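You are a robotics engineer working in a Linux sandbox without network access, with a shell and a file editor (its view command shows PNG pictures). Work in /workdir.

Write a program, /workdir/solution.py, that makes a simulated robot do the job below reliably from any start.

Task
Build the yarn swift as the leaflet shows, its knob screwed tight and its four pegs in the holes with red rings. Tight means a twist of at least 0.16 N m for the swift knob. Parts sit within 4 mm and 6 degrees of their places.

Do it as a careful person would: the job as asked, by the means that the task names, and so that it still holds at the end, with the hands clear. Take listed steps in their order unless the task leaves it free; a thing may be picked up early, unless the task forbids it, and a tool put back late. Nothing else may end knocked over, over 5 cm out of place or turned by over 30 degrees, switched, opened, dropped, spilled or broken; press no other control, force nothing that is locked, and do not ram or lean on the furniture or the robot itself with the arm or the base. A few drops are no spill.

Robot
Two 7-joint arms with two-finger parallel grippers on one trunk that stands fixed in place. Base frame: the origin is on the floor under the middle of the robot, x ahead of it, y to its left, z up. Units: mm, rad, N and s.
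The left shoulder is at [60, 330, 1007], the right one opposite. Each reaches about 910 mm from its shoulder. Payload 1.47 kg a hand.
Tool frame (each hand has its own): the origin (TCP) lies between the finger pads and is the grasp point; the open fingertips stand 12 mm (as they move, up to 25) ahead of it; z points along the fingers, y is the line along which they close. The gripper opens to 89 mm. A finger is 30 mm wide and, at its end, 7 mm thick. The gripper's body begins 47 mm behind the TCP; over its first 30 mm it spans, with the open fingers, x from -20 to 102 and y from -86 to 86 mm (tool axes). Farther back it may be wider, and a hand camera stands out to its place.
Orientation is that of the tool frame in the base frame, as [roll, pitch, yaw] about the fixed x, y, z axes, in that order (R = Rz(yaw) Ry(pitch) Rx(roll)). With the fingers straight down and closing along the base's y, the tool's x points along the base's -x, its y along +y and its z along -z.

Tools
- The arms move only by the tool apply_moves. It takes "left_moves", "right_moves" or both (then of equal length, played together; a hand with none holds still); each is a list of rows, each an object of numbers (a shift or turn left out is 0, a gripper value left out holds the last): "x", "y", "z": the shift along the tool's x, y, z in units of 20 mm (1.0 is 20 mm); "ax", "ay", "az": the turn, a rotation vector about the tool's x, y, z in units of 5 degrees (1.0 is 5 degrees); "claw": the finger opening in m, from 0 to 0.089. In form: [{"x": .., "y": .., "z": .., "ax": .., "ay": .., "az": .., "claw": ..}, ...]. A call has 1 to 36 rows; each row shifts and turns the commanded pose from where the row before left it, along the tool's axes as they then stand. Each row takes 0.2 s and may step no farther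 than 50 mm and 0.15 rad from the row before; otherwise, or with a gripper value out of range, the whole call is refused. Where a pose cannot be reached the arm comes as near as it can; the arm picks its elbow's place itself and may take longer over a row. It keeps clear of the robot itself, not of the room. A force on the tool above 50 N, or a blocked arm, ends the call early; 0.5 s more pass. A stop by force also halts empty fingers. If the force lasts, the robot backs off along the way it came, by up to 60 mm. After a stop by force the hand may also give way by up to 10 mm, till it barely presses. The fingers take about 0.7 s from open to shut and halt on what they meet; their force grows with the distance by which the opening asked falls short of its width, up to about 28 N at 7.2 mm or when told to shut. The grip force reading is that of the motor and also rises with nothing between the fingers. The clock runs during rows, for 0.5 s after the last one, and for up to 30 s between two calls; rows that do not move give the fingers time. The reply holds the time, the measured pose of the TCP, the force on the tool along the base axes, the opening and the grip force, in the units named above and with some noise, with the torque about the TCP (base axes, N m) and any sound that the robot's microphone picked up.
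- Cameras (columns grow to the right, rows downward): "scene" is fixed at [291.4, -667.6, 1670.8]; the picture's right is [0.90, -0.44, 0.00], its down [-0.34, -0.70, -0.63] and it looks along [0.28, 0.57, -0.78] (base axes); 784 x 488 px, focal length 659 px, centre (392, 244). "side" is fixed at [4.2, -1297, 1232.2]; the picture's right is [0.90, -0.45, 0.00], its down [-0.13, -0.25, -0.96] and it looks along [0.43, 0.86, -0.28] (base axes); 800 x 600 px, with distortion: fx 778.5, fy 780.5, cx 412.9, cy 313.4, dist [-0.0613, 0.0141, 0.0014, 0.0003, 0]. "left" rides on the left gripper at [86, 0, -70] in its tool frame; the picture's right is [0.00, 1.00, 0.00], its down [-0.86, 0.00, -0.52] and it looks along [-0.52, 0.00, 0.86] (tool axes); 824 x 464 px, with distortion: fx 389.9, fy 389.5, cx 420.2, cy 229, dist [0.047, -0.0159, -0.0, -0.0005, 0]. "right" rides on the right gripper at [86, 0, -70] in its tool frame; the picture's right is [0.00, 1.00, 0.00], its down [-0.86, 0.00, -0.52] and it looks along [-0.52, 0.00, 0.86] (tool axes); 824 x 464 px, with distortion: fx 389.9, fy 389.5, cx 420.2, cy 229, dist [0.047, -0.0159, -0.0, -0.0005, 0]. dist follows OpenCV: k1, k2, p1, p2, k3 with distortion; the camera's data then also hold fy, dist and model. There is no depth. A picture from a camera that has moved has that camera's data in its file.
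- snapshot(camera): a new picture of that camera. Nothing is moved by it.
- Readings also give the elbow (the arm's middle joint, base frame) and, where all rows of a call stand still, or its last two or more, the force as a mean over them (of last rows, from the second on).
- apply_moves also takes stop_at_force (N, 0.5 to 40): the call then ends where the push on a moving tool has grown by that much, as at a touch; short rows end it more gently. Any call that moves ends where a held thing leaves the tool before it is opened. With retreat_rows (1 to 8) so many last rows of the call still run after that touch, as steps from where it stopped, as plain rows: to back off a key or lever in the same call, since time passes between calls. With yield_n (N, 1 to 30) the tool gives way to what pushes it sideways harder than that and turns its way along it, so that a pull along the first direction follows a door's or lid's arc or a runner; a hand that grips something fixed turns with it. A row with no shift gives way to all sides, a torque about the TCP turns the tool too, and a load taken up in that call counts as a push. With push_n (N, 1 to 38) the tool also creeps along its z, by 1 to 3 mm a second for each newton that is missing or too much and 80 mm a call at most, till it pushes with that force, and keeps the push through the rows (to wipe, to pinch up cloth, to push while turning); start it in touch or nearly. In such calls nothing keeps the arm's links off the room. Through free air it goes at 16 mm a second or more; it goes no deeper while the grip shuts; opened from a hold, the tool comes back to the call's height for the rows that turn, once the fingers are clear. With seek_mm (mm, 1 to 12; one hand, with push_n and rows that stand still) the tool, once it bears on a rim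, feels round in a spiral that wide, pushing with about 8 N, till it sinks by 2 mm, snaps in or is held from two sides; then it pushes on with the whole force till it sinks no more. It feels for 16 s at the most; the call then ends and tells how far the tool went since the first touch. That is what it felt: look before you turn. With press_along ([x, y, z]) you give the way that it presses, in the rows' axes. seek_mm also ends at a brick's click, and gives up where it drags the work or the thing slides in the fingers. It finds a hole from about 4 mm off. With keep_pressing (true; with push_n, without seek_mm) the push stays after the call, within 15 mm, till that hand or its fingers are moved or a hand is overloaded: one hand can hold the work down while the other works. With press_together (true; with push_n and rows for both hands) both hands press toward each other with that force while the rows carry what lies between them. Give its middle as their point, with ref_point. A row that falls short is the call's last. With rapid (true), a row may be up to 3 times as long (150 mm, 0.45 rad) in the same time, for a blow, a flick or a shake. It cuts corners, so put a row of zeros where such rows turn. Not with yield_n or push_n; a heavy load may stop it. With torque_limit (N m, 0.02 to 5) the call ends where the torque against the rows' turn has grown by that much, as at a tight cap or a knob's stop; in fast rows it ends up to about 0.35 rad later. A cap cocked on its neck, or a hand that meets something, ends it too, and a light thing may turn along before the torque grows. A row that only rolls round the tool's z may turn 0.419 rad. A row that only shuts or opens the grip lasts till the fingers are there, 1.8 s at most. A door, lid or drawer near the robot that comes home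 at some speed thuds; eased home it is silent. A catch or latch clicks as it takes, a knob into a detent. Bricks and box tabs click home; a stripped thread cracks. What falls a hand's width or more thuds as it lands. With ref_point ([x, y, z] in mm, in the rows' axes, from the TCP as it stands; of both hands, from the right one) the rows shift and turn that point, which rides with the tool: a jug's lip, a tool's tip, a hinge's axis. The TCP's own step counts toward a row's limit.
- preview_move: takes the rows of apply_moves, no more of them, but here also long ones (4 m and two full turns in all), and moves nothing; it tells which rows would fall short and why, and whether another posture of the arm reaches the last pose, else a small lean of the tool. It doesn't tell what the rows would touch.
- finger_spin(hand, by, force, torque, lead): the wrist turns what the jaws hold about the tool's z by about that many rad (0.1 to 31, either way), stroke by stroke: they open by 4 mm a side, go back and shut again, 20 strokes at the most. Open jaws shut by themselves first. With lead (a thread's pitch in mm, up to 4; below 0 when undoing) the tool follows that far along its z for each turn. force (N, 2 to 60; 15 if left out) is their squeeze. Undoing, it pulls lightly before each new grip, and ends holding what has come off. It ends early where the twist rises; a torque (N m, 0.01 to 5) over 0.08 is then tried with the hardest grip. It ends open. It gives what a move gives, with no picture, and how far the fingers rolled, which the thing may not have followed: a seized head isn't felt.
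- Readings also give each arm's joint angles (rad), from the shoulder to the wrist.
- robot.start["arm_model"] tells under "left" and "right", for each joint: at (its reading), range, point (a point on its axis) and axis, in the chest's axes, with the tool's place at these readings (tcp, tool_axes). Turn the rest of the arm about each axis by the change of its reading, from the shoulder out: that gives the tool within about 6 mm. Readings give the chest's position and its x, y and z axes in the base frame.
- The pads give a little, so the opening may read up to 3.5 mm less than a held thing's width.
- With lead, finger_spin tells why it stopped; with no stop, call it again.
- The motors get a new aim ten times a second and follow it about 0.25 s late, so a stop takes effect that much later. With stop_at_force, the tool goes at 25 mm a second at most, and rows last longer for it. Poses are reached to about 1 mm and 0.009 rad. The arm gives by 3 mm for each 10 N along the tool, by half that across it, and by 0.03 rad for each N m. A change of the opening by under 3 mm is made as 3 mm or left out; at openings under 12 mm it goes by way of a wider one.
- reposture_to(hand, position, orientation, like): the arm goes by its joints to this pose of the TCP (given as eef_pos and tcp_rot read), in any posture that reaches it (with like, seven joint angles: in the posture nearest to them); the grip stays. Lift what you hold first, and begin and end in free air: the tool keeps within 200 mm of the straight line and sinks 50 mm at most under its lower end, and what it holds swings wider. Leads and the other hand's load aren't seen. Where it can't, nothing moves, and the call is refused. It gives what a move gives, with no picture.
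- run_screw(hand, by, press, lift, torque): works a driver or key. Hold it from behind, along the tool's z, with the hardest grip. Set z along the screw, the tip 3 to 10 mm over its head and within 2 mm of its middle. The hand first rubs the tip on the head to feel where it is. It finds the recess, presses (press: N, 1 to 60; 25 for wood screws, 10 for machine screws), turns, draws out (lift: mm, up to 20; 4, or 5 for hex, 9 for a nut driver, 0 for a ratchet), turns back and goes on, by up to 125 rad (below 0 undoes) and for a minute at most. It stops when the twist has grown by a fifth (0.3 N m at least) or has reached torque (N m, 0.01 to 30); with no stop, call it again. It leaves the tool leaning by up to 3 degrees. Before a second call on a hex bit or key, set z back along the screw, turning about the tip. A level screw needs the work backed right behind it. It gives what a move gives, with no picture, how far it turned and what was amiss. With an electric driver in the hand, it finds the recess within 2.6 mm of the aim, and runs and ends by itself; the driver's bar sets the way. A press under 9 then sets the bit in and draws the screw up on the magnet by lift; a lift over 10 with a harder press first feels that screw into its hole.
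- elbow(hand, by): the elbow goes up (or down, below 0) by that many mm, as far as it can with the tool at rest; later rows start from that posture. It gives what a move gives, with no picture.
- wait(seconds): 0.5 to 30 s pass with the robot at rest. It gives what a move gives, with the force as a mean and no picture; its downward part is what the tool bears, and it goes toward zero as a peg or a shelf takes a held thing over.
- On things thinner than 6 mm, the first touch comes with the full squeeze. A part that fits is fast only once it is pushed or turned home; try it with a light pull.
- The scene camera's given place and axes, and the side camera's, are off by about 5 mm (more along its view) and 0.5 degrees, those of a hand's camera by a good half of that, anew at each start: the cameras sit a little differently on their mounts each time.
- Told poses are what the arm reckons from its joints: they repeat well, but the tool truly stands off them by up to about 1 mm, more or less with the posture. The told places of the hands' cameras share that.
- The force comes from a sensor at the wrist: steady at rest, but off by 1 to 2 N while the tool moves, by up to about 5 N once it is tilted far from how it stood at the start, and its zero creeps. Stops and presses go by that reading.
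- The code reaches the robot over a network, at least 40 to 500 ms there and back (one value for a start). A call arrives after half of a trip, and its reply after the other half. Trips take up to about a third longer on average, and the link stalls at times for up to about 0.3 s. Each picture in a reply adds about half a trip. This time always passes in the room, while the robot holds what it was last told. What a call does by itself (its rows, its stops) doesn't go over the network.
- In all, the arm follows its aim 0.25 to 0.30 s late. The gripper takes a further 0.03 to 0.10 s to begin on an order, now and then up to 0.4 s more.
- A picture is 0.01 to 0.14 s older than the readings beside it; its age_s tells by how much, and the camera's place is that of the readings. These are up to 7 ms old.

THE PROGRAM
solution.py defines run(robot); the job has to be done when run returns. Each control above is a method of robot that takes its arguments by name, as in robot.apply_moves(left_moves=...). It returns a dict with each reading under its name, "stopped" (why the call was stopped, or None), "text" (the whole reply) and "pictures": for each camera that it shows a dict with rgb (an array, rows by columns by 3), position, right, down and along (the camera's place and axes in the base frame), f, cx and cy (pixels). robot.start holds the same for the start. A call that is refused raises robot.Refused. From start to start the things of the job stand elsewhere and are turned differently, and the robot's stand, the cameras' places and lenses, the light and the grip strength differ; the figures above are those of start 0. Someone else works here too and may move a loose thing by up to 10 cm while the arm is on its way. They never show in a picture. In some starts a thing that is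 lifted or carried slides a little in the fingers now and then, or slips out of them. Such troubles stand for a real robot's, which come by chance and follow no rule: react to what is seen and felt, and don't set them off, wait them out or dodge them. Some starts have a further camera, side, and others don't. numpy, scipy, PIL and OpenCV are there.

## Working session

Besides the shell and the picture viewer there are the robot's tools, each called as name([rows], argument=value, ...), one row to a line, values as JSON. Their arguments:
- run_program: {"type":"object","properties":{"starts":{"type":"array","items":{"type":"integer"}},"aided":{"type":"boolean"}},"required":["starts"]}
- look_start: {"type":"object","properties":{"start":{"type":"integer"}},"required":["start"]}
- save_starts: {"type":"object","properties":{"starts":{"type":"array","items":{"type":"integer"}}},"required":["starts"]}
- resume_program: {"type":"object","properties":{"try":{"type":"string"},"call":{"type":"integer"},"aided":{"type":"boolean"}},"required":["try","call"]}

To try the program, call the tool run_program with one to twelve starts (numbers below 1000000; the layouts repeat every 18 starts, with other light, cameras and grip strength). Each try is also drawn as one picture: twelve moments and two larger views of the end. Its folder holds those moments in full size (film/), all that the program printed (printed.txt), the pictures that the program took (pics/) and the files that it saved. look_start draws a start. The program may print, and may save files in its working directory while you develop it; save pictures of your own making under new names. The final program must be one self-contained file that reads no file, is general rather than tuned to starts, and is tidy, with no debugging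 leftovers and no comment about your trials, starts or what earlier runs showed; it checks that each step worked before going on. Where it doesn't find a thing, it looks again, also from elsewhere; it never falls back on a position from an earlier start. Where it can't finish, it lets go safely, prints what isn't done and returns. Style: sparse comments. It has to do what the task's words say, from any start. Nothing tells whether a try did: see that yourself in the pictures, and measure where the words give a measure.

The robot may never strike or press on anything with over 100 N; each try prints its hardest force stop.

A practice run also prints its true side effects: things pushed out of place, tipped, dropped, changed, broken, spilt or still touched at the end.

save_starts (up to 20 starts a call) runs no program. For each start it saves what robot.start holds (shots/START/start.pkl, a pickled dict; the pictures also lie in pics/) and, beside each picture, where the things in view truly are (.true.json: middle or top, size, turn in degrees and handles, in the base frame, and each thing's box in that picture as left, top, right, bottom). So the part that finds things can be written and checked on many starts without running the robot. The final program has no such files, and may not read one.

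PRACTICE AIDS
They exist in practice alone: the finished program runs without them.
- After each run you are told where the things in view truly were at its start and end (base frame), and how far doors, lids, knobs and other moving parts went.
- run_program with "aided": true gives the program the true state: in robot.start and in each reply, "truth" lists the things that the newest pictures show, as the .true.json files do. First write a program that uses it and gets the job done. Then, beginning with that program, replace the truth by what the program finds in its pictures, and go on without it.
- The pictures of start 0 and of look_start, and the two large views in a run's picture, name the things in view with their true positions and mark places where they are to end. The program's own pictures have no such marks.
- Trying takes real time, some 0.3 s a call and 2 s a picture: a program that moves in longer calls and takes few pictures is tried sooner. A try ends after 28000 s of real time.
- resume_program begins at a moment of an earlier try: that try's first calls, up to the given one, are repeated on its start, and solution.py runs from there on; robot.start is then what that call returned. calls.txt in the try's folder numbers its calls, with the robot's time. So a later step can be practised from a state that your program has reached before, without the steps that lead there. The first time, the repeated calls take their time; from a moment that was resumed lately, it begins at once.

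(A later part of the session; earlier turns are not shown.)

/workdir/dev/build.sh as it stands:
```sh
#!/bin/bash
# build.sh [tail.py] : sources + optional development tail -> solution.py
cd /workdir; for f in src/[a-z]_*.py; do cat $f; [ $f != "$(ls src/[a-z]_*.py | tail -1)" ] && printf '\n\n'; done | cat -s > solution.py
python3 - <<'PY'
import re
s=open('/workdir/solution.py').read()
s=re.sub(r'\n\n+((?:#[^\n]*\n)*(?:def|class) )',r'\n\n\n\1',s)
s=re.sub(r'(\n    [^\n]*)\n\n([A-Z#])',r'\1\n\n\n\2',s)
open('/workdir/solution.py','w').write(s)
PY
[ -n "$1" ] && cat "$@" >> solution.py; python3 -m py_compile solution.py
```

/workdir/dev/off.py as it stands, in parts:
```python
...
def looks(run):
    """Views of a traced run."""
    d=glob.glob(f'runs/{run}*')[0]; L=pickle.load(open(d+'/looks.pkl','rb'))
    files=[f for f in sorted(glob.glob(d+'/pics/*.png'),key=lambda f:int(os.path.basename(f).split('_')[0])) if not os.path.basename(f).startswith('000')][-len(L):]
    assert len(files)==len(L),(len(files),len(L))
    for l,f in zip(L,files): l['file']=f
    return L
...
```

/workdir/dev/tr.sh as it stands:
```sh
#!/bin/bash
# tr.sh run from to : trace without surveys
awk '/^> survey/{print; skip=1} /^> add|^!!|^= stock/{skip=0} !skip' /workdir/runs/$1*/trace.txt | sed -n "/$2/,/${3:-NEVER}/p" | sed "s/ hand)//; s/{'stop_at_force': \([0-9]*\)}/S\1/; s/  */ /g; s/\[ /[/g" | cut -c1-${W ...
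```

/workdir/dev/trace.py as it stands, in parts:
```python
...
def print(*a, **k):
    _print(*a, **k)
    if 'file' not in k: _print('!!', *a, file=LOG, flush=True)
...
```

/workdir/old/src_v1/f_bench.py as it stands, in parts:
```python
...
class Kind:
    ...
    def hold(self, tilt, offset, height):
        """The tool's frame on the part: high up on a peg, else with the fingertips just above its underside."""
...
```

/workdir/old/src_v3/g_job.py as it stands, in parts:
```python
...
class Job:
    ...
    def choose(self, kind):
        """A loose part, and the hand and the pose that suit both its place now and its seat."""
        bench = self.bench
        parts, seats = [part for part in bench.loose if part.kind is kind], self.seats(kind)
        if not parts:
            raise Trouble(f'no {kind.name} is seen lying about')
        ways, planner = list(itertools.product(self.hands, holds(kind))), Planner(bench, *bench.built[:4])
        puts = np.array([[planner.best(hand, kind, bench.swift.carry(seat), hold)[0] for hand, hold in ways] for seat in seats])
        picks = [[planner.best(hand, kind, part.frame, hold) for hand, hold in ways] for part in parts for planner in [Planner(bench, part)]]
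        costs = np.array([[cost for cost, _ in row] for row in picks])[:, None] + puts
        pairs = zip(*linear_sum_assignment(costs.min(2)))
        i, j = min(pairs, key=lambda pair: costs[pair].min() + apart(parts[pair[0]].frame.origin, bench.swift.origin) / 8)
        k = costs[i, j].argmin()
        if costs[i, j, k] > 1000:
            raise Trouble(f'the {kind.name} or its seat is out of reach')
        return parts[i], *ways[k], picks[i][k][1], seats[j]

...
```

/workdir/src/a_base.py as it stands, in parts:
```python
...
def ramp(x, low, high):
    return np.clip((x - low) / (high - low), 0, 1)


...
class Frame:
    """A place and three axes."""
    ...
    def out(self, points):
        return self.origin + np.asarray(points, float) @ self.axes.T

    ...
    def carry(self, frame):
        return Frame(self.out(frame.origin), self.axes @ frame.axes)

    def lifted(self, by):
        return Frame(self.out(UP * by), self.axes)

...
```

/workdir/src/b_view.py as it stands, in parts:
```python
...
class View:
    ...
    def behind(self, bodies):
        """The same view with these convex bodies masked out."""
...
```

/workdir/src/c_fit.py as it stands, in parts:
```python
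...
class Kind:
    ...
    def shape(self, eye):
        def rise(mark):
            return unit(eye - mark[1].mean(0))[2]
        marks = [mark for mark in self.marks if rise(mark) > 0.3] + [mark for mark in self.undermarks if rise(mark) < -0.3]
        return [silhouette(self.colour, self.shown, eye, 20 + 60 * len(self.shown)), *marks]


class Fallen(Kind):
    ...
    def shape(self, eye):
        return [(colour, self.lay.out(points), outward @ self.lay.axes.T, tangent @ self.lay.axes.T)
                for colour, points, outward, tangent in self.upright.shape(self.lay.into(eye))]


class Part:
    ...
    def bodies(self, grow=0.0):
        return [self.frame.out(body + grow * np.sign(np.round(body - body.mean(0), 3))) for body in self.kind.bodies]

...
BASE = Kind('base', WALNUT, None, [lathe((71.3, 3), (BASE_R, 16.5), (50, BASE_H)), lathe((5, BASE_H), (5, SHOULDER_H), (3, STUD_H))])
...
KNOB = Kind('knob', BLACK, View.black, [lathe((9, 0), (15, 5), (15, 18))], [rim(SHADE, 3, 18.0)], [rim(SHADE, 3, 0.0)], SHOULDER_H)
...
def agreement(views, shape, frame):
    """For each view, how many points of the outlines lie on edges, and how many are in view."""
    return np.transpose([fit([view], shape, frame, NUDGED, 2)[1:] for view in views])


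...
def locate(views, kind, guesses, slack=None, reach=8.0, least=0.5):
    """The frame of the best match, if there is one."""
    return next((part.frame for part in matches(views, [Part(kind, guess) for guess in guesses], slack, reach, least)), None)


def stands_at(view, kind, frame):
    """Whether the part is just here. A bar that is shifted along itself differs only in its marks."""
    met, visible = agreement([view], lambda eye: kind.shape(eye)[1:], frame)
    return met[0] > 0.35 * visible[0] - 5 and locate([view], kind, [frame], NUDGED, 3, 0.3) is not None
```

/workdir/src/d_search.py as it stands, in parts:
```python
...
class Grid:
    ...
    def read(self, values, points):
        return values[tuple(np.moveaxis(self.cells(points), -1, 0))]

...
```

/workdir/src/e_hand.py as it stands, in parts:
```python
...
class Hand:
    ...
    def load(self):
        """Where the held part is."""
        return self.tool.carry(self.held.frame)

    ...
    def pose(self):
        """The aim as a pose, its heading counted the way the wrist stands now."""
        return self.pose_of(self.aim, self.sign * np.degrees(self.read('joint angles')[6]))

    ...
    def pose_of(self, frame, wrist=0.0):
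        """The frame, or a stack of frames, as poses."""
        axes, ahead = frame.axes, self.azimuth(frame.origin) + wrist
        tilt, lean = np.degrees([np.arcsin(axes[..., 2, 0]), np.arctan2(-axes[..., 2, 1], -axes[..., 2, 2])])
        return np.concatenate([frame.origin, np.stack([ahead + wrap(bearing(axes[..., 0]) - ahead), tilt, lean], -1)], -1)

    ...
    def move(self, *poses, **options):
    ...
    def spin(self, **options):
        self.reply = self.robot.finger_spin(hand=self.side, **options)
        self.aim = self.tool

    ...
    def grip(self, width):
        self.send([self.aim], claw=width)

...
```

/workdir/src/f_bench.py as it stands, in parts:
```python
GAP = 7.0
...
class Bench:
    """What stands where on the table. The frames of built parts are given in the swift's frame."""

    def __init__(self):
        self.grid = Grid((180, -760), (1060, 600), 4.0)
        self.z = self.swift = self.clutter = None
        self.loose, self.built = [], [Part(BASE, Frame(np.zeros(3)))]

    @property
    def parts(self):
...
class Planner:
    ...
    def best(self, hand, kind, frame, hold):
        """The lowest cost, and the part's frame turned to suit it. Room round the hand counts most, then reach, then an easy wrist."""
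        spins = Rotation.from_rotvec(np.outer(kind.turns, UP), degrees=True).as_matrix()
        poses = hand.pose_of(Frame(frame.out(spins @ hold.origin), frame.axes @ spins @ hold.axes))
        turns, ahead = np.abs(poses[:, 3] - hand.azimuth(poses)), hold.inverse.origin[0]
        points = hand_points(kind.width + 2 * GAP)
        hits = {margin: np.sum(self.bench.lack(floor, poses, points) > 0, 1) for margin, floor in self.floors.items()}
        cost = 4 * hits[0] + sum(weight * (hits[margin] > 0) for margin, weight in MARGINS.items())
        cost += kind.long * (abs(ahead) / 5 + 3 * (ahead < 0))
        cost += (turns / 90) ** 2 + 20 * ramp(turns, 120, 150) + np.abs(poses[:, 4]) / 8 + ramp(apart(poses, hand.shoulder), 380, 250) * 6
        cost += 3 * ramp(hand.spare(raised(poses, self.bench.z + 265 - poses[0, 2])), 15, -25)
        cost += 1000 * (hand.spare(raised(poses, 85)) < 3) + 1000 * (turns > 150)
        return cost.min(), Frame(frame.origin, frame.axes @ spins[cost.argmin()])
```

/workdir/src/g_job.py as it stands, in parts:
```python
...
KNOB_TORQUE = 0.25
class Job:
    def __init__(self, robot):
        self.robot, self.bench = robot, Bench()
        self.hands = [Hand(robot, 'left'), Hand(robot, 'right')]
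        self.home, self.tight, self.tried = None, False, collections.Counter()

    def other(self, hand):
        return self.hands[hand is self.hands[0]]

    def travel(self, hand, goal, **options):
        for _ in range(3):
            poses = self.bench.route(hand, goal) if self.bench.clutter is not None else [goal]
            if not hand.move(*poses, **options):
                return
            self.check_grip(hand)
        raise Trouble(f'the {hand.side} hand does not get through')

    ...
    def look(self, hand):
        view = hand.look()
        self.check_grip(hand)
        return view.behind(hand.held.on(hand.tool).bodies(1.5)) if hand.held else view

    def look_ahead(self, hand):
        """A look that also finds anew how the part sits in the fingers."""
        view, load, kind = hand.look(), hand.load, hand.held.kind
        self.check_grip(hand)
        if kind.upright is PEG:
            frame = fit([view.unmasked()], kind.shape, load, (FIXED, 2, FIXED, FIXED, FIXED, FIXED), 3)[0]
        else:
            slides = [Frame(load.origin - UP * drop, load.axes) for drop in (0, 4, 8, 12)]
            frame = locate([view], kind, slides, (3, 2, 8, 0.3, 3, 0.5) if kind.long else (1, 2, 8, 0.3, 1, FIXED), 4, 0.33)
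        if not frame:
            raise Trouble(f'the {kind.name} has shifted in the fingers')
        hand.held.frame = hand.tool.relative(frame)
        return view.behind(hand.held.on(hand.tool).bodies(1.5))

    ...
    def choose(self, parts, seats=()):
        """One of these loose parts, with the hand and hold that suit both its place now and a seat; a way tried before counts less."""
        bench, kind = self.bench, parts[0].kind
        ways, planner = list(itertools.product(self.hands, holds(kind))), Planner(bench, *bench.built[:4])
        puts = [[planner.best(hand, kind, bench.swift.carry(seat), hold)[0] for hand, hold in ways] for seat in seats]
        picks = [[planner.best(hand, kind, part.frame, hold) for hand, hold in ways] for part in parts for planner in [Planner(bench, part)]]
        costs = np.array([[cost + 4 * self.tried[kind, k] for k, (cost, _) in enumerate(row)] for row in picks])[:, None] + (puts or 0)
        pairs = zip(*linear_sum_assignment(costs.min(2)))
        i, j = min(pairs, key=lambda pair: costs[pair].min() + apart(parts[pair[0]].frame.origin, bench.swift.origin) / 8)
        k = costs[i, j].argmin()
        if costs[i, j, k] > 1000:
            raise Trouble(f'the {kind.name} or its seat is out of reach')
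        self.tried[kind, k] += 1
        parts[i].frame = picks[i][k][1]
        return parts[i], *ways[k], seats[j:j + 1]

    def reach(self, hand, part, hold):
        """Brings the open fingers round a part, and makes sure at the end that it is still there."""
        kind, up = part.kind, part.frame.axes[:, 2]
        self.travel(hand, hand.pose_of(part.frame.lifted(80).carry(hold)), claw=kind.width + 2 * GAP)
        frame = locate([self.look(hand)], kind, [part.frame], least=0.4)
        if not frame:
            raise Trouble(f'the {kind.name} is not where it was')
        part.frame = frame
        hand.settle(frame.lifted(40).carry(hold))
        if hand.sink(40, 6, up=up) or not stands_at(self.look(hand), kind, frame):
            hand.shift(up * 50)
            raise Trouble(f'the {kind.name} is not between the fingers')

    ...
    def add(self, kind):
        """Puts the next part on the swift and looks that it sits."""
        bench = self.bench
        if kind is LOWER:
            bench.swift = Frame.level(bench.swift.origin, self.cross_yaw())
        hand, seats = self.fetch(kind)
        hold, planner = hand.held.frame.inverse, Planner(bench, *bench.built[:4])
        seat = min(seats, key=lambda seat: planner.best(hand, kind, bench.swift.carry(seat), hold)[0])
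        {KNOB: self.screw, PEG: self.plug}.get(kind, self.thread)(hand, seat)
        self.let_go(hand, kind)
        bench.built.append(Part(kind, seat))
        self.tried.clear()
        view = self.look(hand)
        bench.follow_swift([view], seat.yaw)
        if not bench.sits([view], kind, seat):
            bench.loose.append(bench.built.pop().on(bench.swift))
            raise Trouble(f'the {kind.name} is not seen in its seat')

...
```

View /workdir/v/a.png

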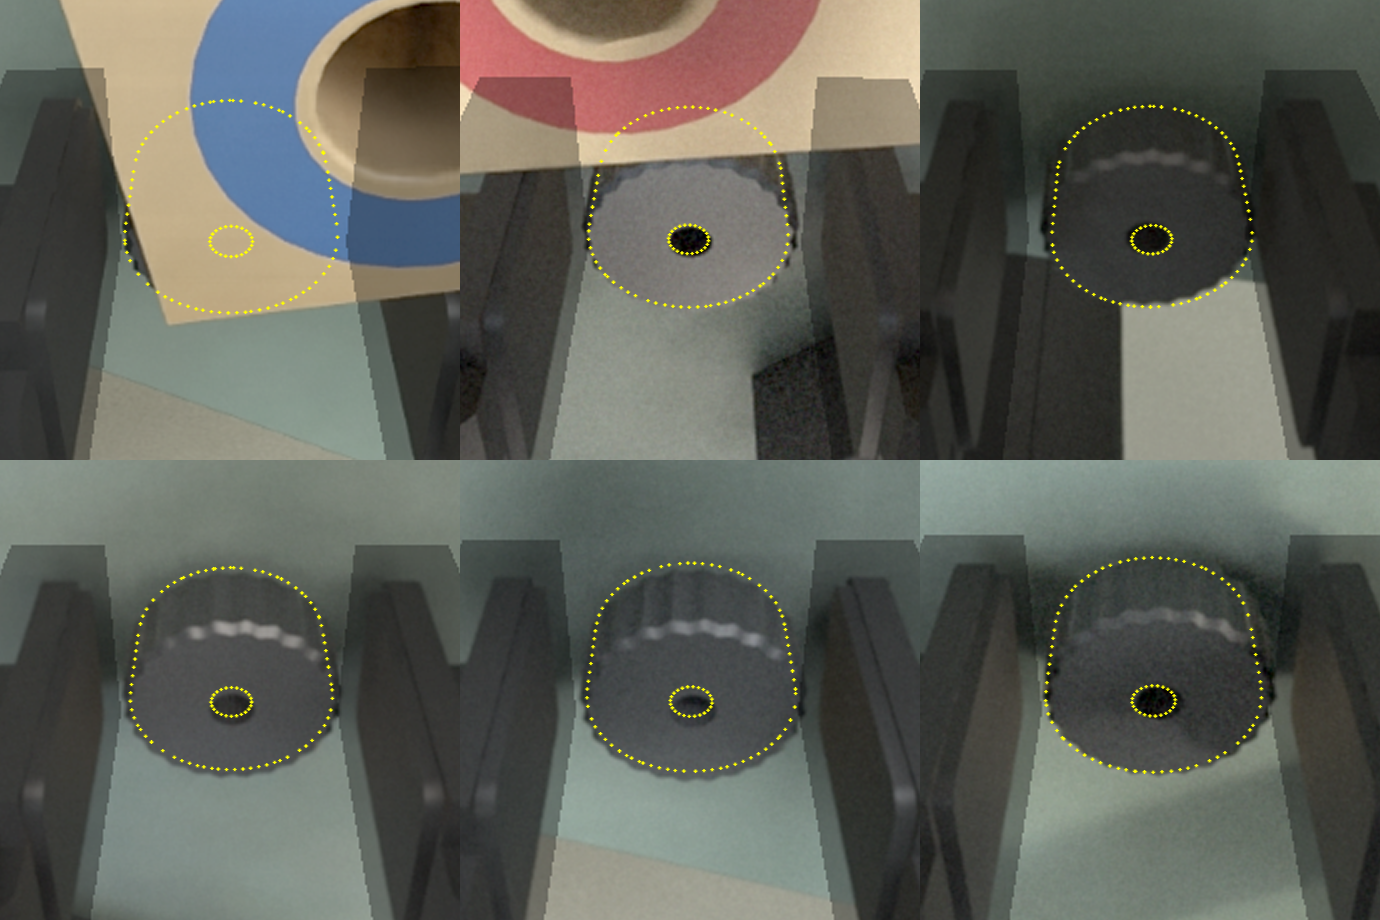

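```bash
cd /workdir; python3 - <<'E'
p='src/c_fit.py'; s=open(p).read()
i=s.index('def stands_at')
s=s[:i]+'''def stands_at(view, kind, frame):
    """Whether what is in view agrees with the part being just here. A bar that is shifted along itself differs only in its marks."""
    met, visible = np.hstack([agreement([view], shape, frame) for shape in (kind.shape, lambda eye: kind.shape(eye)[1:])])
    return np.all(met > 0.35 * visible - 5)
'''
open(p,'w').write(s)
p='src/f_bench.py'; s=open(p).read()
s=s.replace("self.loose, self.built = [], [Part(BASE, Frame(np.zeros(3)))]","self.loose, self.built, self.tried = [], [Part(BASE, Frame(np.zeros(3)))], []")
s=s.replace('''The frames of built parts are given in the swift's frame."""''','''The frames of built parts are given in the swift's frame; tried lists the grasps of the present step."""''')
s=s.replace("        cost += 1000 * (hand.spare","        cost += sum(5 * ramp(np.linalg.norm(poses - pose, axis=1), 50, 0) for pose in self.bench.tried)\n        cost += 1000 * (hand.spare")
open(p,'w').write(s)
p='src/g_job.py'; s=open(p).read()
s=s.replace("self.home, self.tight, self.tried = None, False, collections.Counter()","self.home, self.tight = None, False")
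s=s.replace("with the hand and hold that suit both its place now and a seat; a way tried before counts less.","with the hand and hold that suit both its place now and a seat.")
s=s.replace("np.array([[cost + 4 * self.tried[kind, k] for k, (cost, _) in enumerate(row)] for row in picks])","np.array([[cost for cost, _ in row] for row in picks])")
s=s.replace("        self.tried[kind, k] += 1\n","")
s=s.replace("self.tried.clear()","bench.tried.clear()")
s=s.replace('''        self.travel(hand, hand.pose_of(part.frame.lifted(80).carry(hold)), claw=kind.width + 2 * GAP)
        frame = locate([self.look(hand)], kind, [part.frame], least=0.4)
''','''        self.bench.tried.append(hand.pose_of(part.frame.carry(hold)))
        self.travel(hand, hand.pose_of(part.frame.lifted(80).carry(hold)), claw=kind.width + 2 * GAP)
        frame = locate([self.look_at(hand, part, hold)], kind, [part.frame], least=0.4)
''')
s=s.replace("not stands_at(self.look(hand), kind, frame)","not stands_at(self.look_at(hand, part, hold), kind, frame)")
s=s.replace('''    def look_ahead(self, hand):''','''    def look_at(self, hand, part, hold):
        """A look at a part that is to be taken, without the others that stand before it."""
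        view = self.look(hand)
        before = np.linalg.norm(part.frame.out(hold.origin) - view.place) - 25
        others = [body for other in self.bench.parts if other is not part for body in other.bodies(1.5)]
        return view.behind(body for body in others if np.linalg.norm(body - view.place, axis=1).min() < before)

    def look_ahead(self, hand):''')
open(p,'w').write(s)
E
dev/build.sh dev/trace.py; W=200 dev/tr.sh 034_start44 '> add upper' '> add peg' | grep -v agree | cut -c1-190
```

```text
> add upper arm (after call 87)
> pick right (after call 87)
 #88 173s l [401.3 478.9 1040.3] F [-0.1 0.6 0.3] op 42.5 
 #89 177s r [489.7 -331.8 828.4] F [0.2 0. -0.1] op 41.9 
 pic 21 call 91 j [0.2 0.1 -0.2 2.4 0. 0.7 0.4]
 fit upper arm 1 [523.4 -347.2 720.9] -23.1 moved [-0.3 -0.9 0.1] lean 0.0 176/191
 #92 180s r [489.8 -332.7 789.2] F [0.2 0.1 -0.3] op 41.9 
 #93 185s r [489.9 -332.7 749.2] F [-0.3 -0. 0.1] op 41.9 S6 
 pic 22 call 95 j [0.2 0.3 -0.2 2.4 0.1 0.5 0.3]
 #96 187s r [489.9 -332.7 749.2] F [-0.3 0.1 0.6] op 28.1 
 #97 189s r [489.7 -332.6 778.7] F [-0.1 -0. -0.9] op 28.1 
> present right (after call 97)
 #98 194s r [393.9 -9. 850. ] F [-0.1 0.3 -1.1] op 28.1 
 pic 23 call 100 held upper swift arm off(tool) [0.7 0.3 0.8] tilt 0 j [0.6 0.1 0.2 2.2 -0. 0.8 0.4]
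 fit upper arm 1 [427.9 5.9 822.1] 24.5 moved [0.6 -0.3 0.3] lean 0.1 42/77
 fit upper arm 1 [428. 6. 822.3] 24.5 moved [0.8 -0.3 4.5] lean 0.1 42/77
 fit upper arm 1 [430.3 7. 822.7] 25.6 moved [3.3 -0.4 8.9] lean 6.4 29/96
 fit upper arm 1 [436. 10. 824.2] 25.5 moved [9.7 0. 14.4] lean 5.2 15/94
 in hand [0.6 -0.3 0.3] [0. 0.1 -0. ]
 fit lower arm 1 [427.2 5. 767. ] 114.8 moved [-0.6 0.1 0.1] lean 0.0 185/221
 #101 196s r [393.4 -9.9 829.4] F [-0.1 0.1 -1.2] op 28.1 
 #102 200s r [393.5 -9.9 814.6] F [-0.4 -0.1 -1. ] op 28.1 {'stop_at_force': 2.5} row 14 (right: FORCE 
 #103 202s r [393.7 -9.6 805.1] F [-0.4 -0.1 -0.2] op 28.1 {'stop_at_force': 2.5} row 10 (right: FORCE 
 #104 204s r [393.6 -9.6 805. ] F [-0.4 -0.4 0.2] op 28.1 {'stop_at_force': 2.5} row 3 (right: FORCE 
 #105 209s r [393.5 -10.6 795. ] F [-0.6 -0.3 1.1] op 28.1 {'push_n': 3, 'seek_mm': 2} row 3 (right: it sank and bears again, or is held from two sides the right tool went since the first to
 #106 210s r [393.4 -10.1 795.1] F [-0.4 -0.5 0.3] op 28.1 {'stop_at_force': 2.5} row 3 (right: FORCE 
 #107 211s r [393.4 -10.1 795.1] F [-0.2 -0.2 0.1] op 28.1 {'stop_at_force': 2.5} row 3 (right: FORCE 
> let_go right upper arm (after call 107)
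 #108 212s r [393.4 -10. 795.1] F [-0.3 -0.2 0.1] op 42.5 
 #109 214s r [393.8 -9.6 865. ] F [-0.4 -0.2 0.2] op 42.5 
 pic 24 call 111 j [0.6 0.1 0.2 2.2 -0. 0.8 0.3]
 fit lower arm 1 [426.6 5.7 766.9] -154.6 moved [0.2 -0.8 -0. ] lean 0.0 88/191
 fit lower arm 1 [427.1 5.6 766.9] -64.6 moved [-0.6 0.2 0. ] lean 0.0 209/304
 fit upper arm 1 [427.5 6.1 767.7] -154.7 moved [-0.6 -0.2 0.8] lean 0.1 115/192
> add knob (after call 111)
> pick right (after call 111)
 #112 219s r [639. -167.9 828.3] F [0. -0.1 0.1] op 42.5 
 pic 25 call 114 j [0.3 0.6 0. 1.6 -0. 0.9 -0.2]
 fit knob 1 [638.9 -169.1 720.9] 30.0 moved [-0.1 -0.7 0. ] lean 0.0 73/104
 #115 222s r [639.7 -168.5 788.3] F [-0.1 0. 0. ] op 42.5 
 #116 223s r [638.8 -169.1 788.5] F [-0.3 -0.1 0.2] op 42.5 
 #117 228s r [638.8 -168.9 749. ] F [-0.2 0. 0.1] op 42.5 S6 
 pic 26 call 119 j [0.3 0.7 0. 1.7 -0. 0.8 -0.2]
 #120 231s r [639.2 -168.7 749. ] F [-0.5 -0.1 1. ] op 31.7 
 #121 233s r [638.8 -168.8 778.4] F [-0.3 -0.1 -0.1] op 31.7 
> present right (after call 121)
 #122 237s r [427. 5.8 853. ] F [-0.5 0.2 0.1] op 31.7 
 pic 27 call 124 held swift knob off(tool) [0.5 -0.3 0.9] tilt 1 j [0.5 0.2 0.2 2.1 -0.1 0.8 -0. ]
 fit knob 1 [427. 5.1 824.6] 45.4 moved [-0.2 -0.3 -0.3] lean 0.8 56/65
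 fit knob 1 [427.3 5.3 824.9] 45.4 moved [0.2 -0.3 4. ] lean 1.0 58/67
 fit knob 1 [424.7 6.7 813.4] 45.5 moved [-0.6 2.4 -3.4] lean 0.2 0/75
 fit knob 1 [425.7 7.9 812.1] 45.4 moved [0.9 2.5 -0.7] lean 1.4 12/81
 in hand [-0.2 -0.3 -0.3] [0.1 -0.7 -0. ]
 fit lower arm 1 [427.1 5.5 767. ] -64.6 moved [0.1 -0.1 0.1] lean 0.0 210/302
 #125 240s r [426.7 6.2 833.2] F [-0.1 0. -0.3] op 31.7 
 #126 241s r [428.4 6.6 833.1] F [-0.2 -0.1 0. ] op 31.7 
 #127 242s r [426.8 6.1 832.9] F [-0.3 -0.1 0.1] op 31.7 
 #128 245s r [427.4 5.7 822.1] F [0.1 -0.1 0.8] op 31.7 S4 row 8 (right: FORCE 
 #129 246s r [427.4 5.7 822.1] F [0.1 -0.1 0.7] op 31.7 S4 row 3 (right: FORCE 
 #130 248s r [427.5 5.5 822. ] F [1. -2.3 2.7] op 31.7 {'push_n': 4} 
 #131 249s r [427.4 5.5 822. ] F [1.7 -1.9 0.8] op 31.7 
 #132 250s r [427.4 5.5 822. ] F [2.5 -1.4 -1.2] op 31.7 
 #133 252s r [427.3 5.5 822. ] F [3.2 -0.8 -3. ] op 31.7 
> tighten right (after call 133)
 #134 281s r [419.8 8.8 821. ] F [-0.6 -0.5 0.3] op 47.5 {'by': 6.283185307179586, 'force': 15, 'torque': 0.25, 'lead': 1} fingers rolled: 6.283 | strokes: 4
 #135 282s r [427.1 5.5 820.9] F [-0.5 -0.3 0.2] op 47.5 
 #136 312s r [417.4 7.3 820.7] F [-0.3 -0.1 0.3] op 47.5 {'by': 6.283185307179586, 'force': 15, 'torque': 0.25, 'lead': 1} fingers rolled: 6.283 | strokes: 4
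 #137 313s r [427.5 5.8 820.7] F [-0.4 -0.5 0.1] op 47.5 
 #138 342s r [417.8 6.5 820.4] F [-0.2 -0.1 0.3] op 47.2 {'by': 6.283185307179586, 'force': 15, 'torque': 0.25, 'lead': 1} fingers rolled: 6.283 | strokes: 4
 #139 343s r [426.3 5.4 820.3] F [-0.1 -0.1 0.1] op 47.2 
 #140 372s r [417. 6.2 819.5] F [-0.2 -0.2 0.3] op 47.2 {'by': 6.283185307179586, 'force': 15, 'torque': 0.25, 'lead': 1} fingers rolled: 6.283 | strokes: 4
 #141 373s r [428.1 5.9 818.8] F [-0.2 -0.2 0. ] op 47.2 
 #142 402s r [416.8 6. 818.5] F [-0.4 -0.3 0.4] op 47.2 {'by': 6.283185307179586, 'force': 15, 'torque': 0.25, 'lead': 1} fingers rolled: 6.283 | strokes: 4
 #143 403s r [427.5 5.3 818. ] F [-0.1 -0.5 0.4] op 47.2 
 #144 431s r [416.2 5.6 817.2] F [-0. -0.3 0.2] op 47.2 {'by': 6.283185307179586, 'force': 15, 'torque': 0.25, 'lead': 1} the twist at the wrist rose to the torque asked for fingers rolled: 
> let_go right knob (after call 144)
 #145 431s r [416.2 5.6 817.2] F [0. -0.4 0.2] op 43.9 
 #146 433s r [415.8 5.5 887.3] F [-0.1 -0.5 0.6] op 43.9 
 pic 28 call 148 j [1.3 0.2 -0.6 2.1 0.1 0.9 2. ]
 fit lower arm 1 [423.5 8.4 766.9] -66.5 moved [-4.2 -2. -0. ] lean 0.0 20/224
 fit lower arm 1 [423.5 6.7 766.9] 24.0 moved [-2.7 2.7 -0. ] lean 0.0 20/333
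 fit lower arm 1 [415.9 6.4 766.8] -168.5 moved [0. -0.3 -0.1] lean 0.0 240/335
 fit knob 1 [415.9 5.4 788.8] -78.4 moved [0.9 -0.2 0.9] lean 0.3 88/104
> add peg (after call 148)
```

```bash
cd /workdir; cat > dev/t19.py <<'E'
import pickle,glob,sys,re,numpy as np
np.set_printoptions(suppress=True,precision=1,linewidth=200)
for d in sorted(sum([glob.glob(f'runs/{a}*') for a in sys.argv[1:]],[])):
    try: L=pickle.load(open(d+'/looks.pkl','rb'))
    except Exception: continue
    B=[t for l in L for t in l['truth'] if t['name']=='swift base']
    if not B: continue
    T=open(d+'/trace.txt').read().split('\n'); dr=[]; turns=0
    for a,b in zip(T,T[1:]):
        if "'by'" in b and a.startswith('  #'):
            f=lambda s:np.array(re.search(r'\[([^\]]*)\]',s)[1].split(),float)
            dr.append(np.hypot(*(f(b)-f(a))[:2]))
        m=re.search(r'fingers rolled: ([\d.]+)',b)
        if m: turns+=float(m[1])/6.283
    print(d[5:],'base moved',np.array(B[-1]['centre'][:2])-B[0]['centre'][:2],'turned',(B[-1]['yaw']-B[0]['yaw']+180)%360-180,'drift',np.array(dr),'turns %.2f'%turns)
E
python3 dev/t19.py 027 028 031 033 034
```

```text
027_start40 base moved [0. 0.] turned 0.0 drift [0.3 1.4 1.4 1.3 0.6 0.7] turns 5.86
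027_start41 base moved [ 0. -1.] turned 0.0 drift [0.7 0.6 0.8 1.3 0.9 0.7] turns 5.86
027_start42 base moved [-1.  1.] turned 0.0 drift [0.4 0.5 0.9 1.2 0.3 0.4] turns 5.94
028_start43 base moved [0. 0.] turned 0.0 drift [0.9 1.4 0.4 1.2 1.3 2. ] turns 5.88
028_start44 base moved [ 0. -1.] turned 0.0 drift [1.1 1.2 0.9 1.4 0.9 0.7] turns 5.94
028_start45 base moved [1. 0.] turned -1.0 drift [2.  1.7 1.6 1.8 1.5 1.6] turns 5.97
028_start46 base moved [1. 0.] turned 0.0 drift [0.2 0.3 0.4 1.2 1.2 1.6] turns 5.97
028_start47 base moved [0. 0.] turned 0.0 drift [0.9 0.4 0.1 0.7 1.4 0.3] turns 5.86
028_start48 base moved [0. 1.] turned 0.0 drift [0.1 1.5 1.2 1.4 1.7 0.9] turns 5.86
028_start49 base moved [0. 0.] turned 0.0 drift [0.3 0.8 0.4 1.  0.8 0.3 0.8] turns 6.00
028_start50 base moved [0. 0.] turned -2.0 drift [0.3 0.7 0.9 0.7 0.9 0.3] turns 5.85
028_start51 base moved [0. 0.] turned 0.0 drift [1.6 2.7 2.2 2.  1.9 1.1] turns 5.87
028_start52 base moved [-1.  1.] turned 0.0 drift [0.4 0.8 0.2 1.1 1.8 1.5 0.4] turns 6.00
028_start53 base moved [-1.  2.] turned 0.0 drift [0.4 0.9 0.5 0.4 1.3 0.6] turns 5.92
028_start54 base moved [0. 0.] turned 0.0 drift [0.9 0.4 1.4 1.4 0.3 0.6] turns 5.97
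031_start55 base moved [5. 3.] turned 0.0 drift [] turns 0.00
031_start56 base moved [0. 0.] turned -1.0 drift [1.1 1.3 1.8 1.1 0.5 0.2] turns 5.83
031_start57 base moved [0. 1.] turned 0.0 drift [0.4 0.9 0.7 1.  0.7 1.1 0.9] turns 6.00
031_start58 base moved [0. 0.] turned 0.0 drift [0.9 0.2 0.9 0.4 0.4 1.1 1.1] turns 6.00
031_start59 base moved [ 1. -5.] turned 0.0 drift [12.2  4.9  0.1  0.1  0.2  0.   0.1  0.2  0.1  0.1] turns 1.00
031_start60 base moved [0. 0.] turned 0.0 drift [0.3 0.5 0.7 1.1 0.1 0.5] turns 5.94
031_start61 base moved [-1.  0.] turned 0.0 drift [0.4 0.8 0.4 0.8 1.3 0.8] turns 5.86
031_start62 base moved [ 0. -1.] turned 0.0 drift [0.  0.7 0.8 0.9 0.9 1. ] turns 5.87
031_start63 base moved [ 0. -1.] turned 0.0 drift [1.8 1.1 0.7 1.6 1.2 2.2] turns 5.97
031_start64 base moved [1. 0.] turned 0.0 drift [0.9 1.5 1.4 1.6 1.  2.5 0.2] turns 6.00
031_start65 base moved [0. 0.] turned 0.0 drift [2.8 2.1 2.  1.8 0.8 2.  0.4] turns 6.00
031_start66 base moved [0. 1.] turned -1.0 drift [1.7 0.9 1.4 3.1 3.2 2.8] turns 5.86
033_start42 base moved [0. 0.] turned 0.0 drift [0.8 0.7 0.2 0.1 0.3] turns 5.81
033_start44 base moved [-5. -6.] turned -13.0 drift [4.8 4.4 5.  4.1 4.3] turns 5.81
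033_start50 base moved [-1.  1.] turned -16.0 drift [3.9 3.1 3.3 3.  2.6] turns 5.87
033_start55 base moved [1. 2.] turned -2.0 drift [1.9 1.2 1.4 2.6 1.6] turns 5.87
033_start59 base moved [-13.  -2.] turned -8.0 drift [1.7 3.8 2.8 3.3 3.5] turns 5.75
033_start67 base moved [ 0. -1.] turned 0.0 drift [0.7 0.8 1.9 1.5 0.7] turns 5.72
034_start44 base moved [-11.   0.] turned -16.0 drift [ 9.9  9.7  9.3 11.3 11.3] turns 5.77
034_start59 base moved [0. 1.] turned -9.0 drift [3.6 3.6 3.8 2.8 3.4] turns 5.75
034_start67 base moved [-1.  1.] turned 0.0 drift [1.8 1.3 1.  1.1 2.3] turns 5.72
034_start68 base moved [ 0. -1.] turned -3.0 drift [0.5 0.3 0.1 0.6 1.5] turns 5.87
034_start69 base moved [0. 0.] turned 0.0 drift [] turns 0.00
034_start70 base moved [-2.  0.] turned 0.0 drift [2.4 0.7 1.  0.5 1.6] turns 5.81
```

```bash
cd /workdir; sed -n '/def screw/,/def plug/p' old/src_v3/g_job.py; grep -n -A8 'def spin' old/src_v3/e_hand.py; W=230 dev/tr.sh 028_start44 '> add knob' '> add peg' | tail -32
```

```text
    def screw(self, hand, seat):
        """Sets the knob on the stud and turns it tight."""
        bench = self.bench
        hand.settle(self.present(hand, seat, STUD_H + 8 - seat.origin[2]), hand.held.frame.origin)
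        hand.sink(16, 4)
        if hand.load.origin[2] - bench.z > STUD_H - 1.2:
            hand.press(6, seek_mm=3)
        self.check_grip(hand)
        if hand.load.origin[2] - bench.z > STUD_H - 1.2:
            raise Trouble('the knob does not go onto the stud')
        pose, hand.held = hand.pose, None
        for _ in range(10):
            hand.spin(by=2 * np.pi, force=15, torque=KNOB_TORQUE, lead=1)
            if 'twist' in (hand.reply['stopped'] or ''):
                return
            hand.move([*pose[:2], hand.aim.origin[2], pose[3], 0])
        raise Trouble('the knob does not come tight')

    def plug(self, hand, seat):
145:    def spin(self, **options):
146-        self.reply = self.robot.finger_spin(hand=self.side, **options)
147-        self.aim = self.tool
148-
149-    def unwind(self):
150-        ahead, heading = self.sign * np.radians([self.azimuth(self.aim.origin), self.pose[3]])
151-        self.reply = self.robot.reposture_to(hand=self.side, position=self.aim.origin.tolist(), like=[-ahead, -0.3, 0, 2.2, 0, 1.3, heading - ahead],
152-                                             orientation=Rotation.from_matrix(self.aim.axes).as_euler('xyz').tolist())
153-        self.aim = self.tool
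 #113 222s r [638.5 -168.4 779. ] F [-0.2 0. 0.1] op 31.7 
> present right (after call 113)
 #114 226s r [425.8 5.2 852.3] F [-0.5 0. -0.1] op 31.7 
 pic 23 call 116 held swift knob off(tool) [0.6 0.1 0.7] tilt 1
 fit knob 1 [425.7 4.3 824.8] 42.1 moved [-0.1 -0.4 0.1] lean 0.8 60/67
 fit knob 1 [425.9 4.4 824.9] 42.1 moved [0.1 -0.4 4.2] lean 0.8 60/66
 fit knob 1 [428.3 2.6 813.9] 42.1 moved [0.7 -3.5 -2.8] lean 1.1 6/74
 fit knob 1 [427.8 9.4 817.9] 42.1 moved [4.9 1.9 5.1] lean 1.3 13/68
 in hand [-0.1 -0.4 0.1] [0.1 -0.8 -0. ]
 fit lower arm 1 [427. 4.7 767.5] -60.0 moved [0.1 3. 0.3] lean 0.0 214/306
 #117 228s r [428.7 7. 832.7] F [-0.1 0.2 -0.1] op 31.7 
 #118 229s r [427.9 5.6 832.9] F [-0.2 -0. 0.1] op 31.7 
 #119 232s r [427.1 5.6 821.7] F [-0.4 -0.3 0.4] op 31.7 S4 row 8 (right: FORCE 
 #120 233s r [427.1 5.6 821.7] F [-0.5 -0.3 0.7] op 31.7 S4 row 3 (right: FORCE 
 #121 261s r [428.2 5.8 821.5] F [-0.5 0.2 0.2] op 47.5 {'by': 6.283185307179586, 'force': 15, 'torque': 0.25, 'lead': 1} fingers rolled: 6.283 | strokes: 4
 #122 262s r [427.5 6.1 821.8] F [-0.4 -0.2 0.3] op 47.5 
 #123 291s r [427. 5. 821.] F [-0.1 -0. 0.2] op 47.5 {'by': 6.283185307179586, 'force': 15, 'torque': 0.25, 'lead': 1} fingers rolled: 6.283 | strokes: 4
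 #124 292s r [427.5 5.9 821. ] F [-0.3 -0.4 0.2] op 47.5 
 #125 320s r [426.9 5.2 820.3] F [-0.2 -0.3 0.2] op 47.2 {'by': 6.283185307179586, 'force': 15, 'torque': 0.25, 'lead': 1} fingers rolled: 6.283 | strokes: 4
 #126 321s r [427.8 6.1 820.5] F [-0.1 -0.2 0.2] op 47.2 
 #127 350s r [426.8 5.1 820.1] F [0.1 -0.4 0.2] op 47.2 {'by': 6.283185307179586, 'force': 15, 'torque': 0.25, 'lead': 1} fingers rolled: 6.283 | strokes: 4
 #128 351s r [427.6 5.8 820.2] F [0.1 -0.5 0.3] op 47.2 
 #129 380s r [427.1 5. 819.2] F [-0.2 -0.2 0.3] op 47.2 {'by': 6.283185307179586, 'force': 15, 'torque': 0.25, 'lead': 1} fingers rolled: 6.283 | strokes: 4
 #130 380s r [427.7 5.7 819.3] F [-0.1 -0.2 0.2] op 47.2 
 #131 416s r [427.3 5.1 818.4] F [-0.3 -0.4 0.2] op 47.2 {'by': 6.283185307179586, 'force': 15, 'torque': 0.25, 'lead': 1} the twist at the wrist rose to the torque asked for fingers rolled: 5.934 | strokes: 5
> let_go right knob (after call 131)
 #132 418s r [427.3 5.1 818.4] F [-0.3 -0.4 0.2] op 43.9 
 #133 420s r [427.3 5.4 887.8] F [-0.5 -0.4 0.3] op 43.9 
 pic 24 call 135 
 fit lower arm 1 [427.1 5. 767.3] -59.9 moved [-0.2 0.3 0.1] lean 0.0 230/337
 fit knob 1 [427.5 5.2 788.1] -59.9 moved [0. 0.4 0. ] lean 0.0 82/104
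> add peg (after call 135)
```

```bash
cd /workdir; python3 - <<'E'
p='src/g_job.py'; s=open(p).read()
s=s.replace('''        pose, hand.held = hand.pose, None
        for _ in range(9):
            hand.spin(by=2 * np.pi, force=15, torque=KNOB_TORQUE, lead=1)
            if hand.reply['stopped']:
                break
            hand.move([*pose[:2], hand.aim.origin[2], pose[3], 0, 0])
''','''        heading, hand.held = hand.pose[3], None
        hand.grip(KNOB.width + 2 * GAP)
        for _ in range(9):
            hand.move([*hand.aim.origin, heading, 0, 0])
            hand.spin(by=2 * np.pi, force=15, torque=KNOB_TORQUE, lead=1)
            if hand.reply['stopped']:
                break
''')
open(p,'w').write(s)
E
dev/build.sh dev/trace.py
```

```text
(no output)
```

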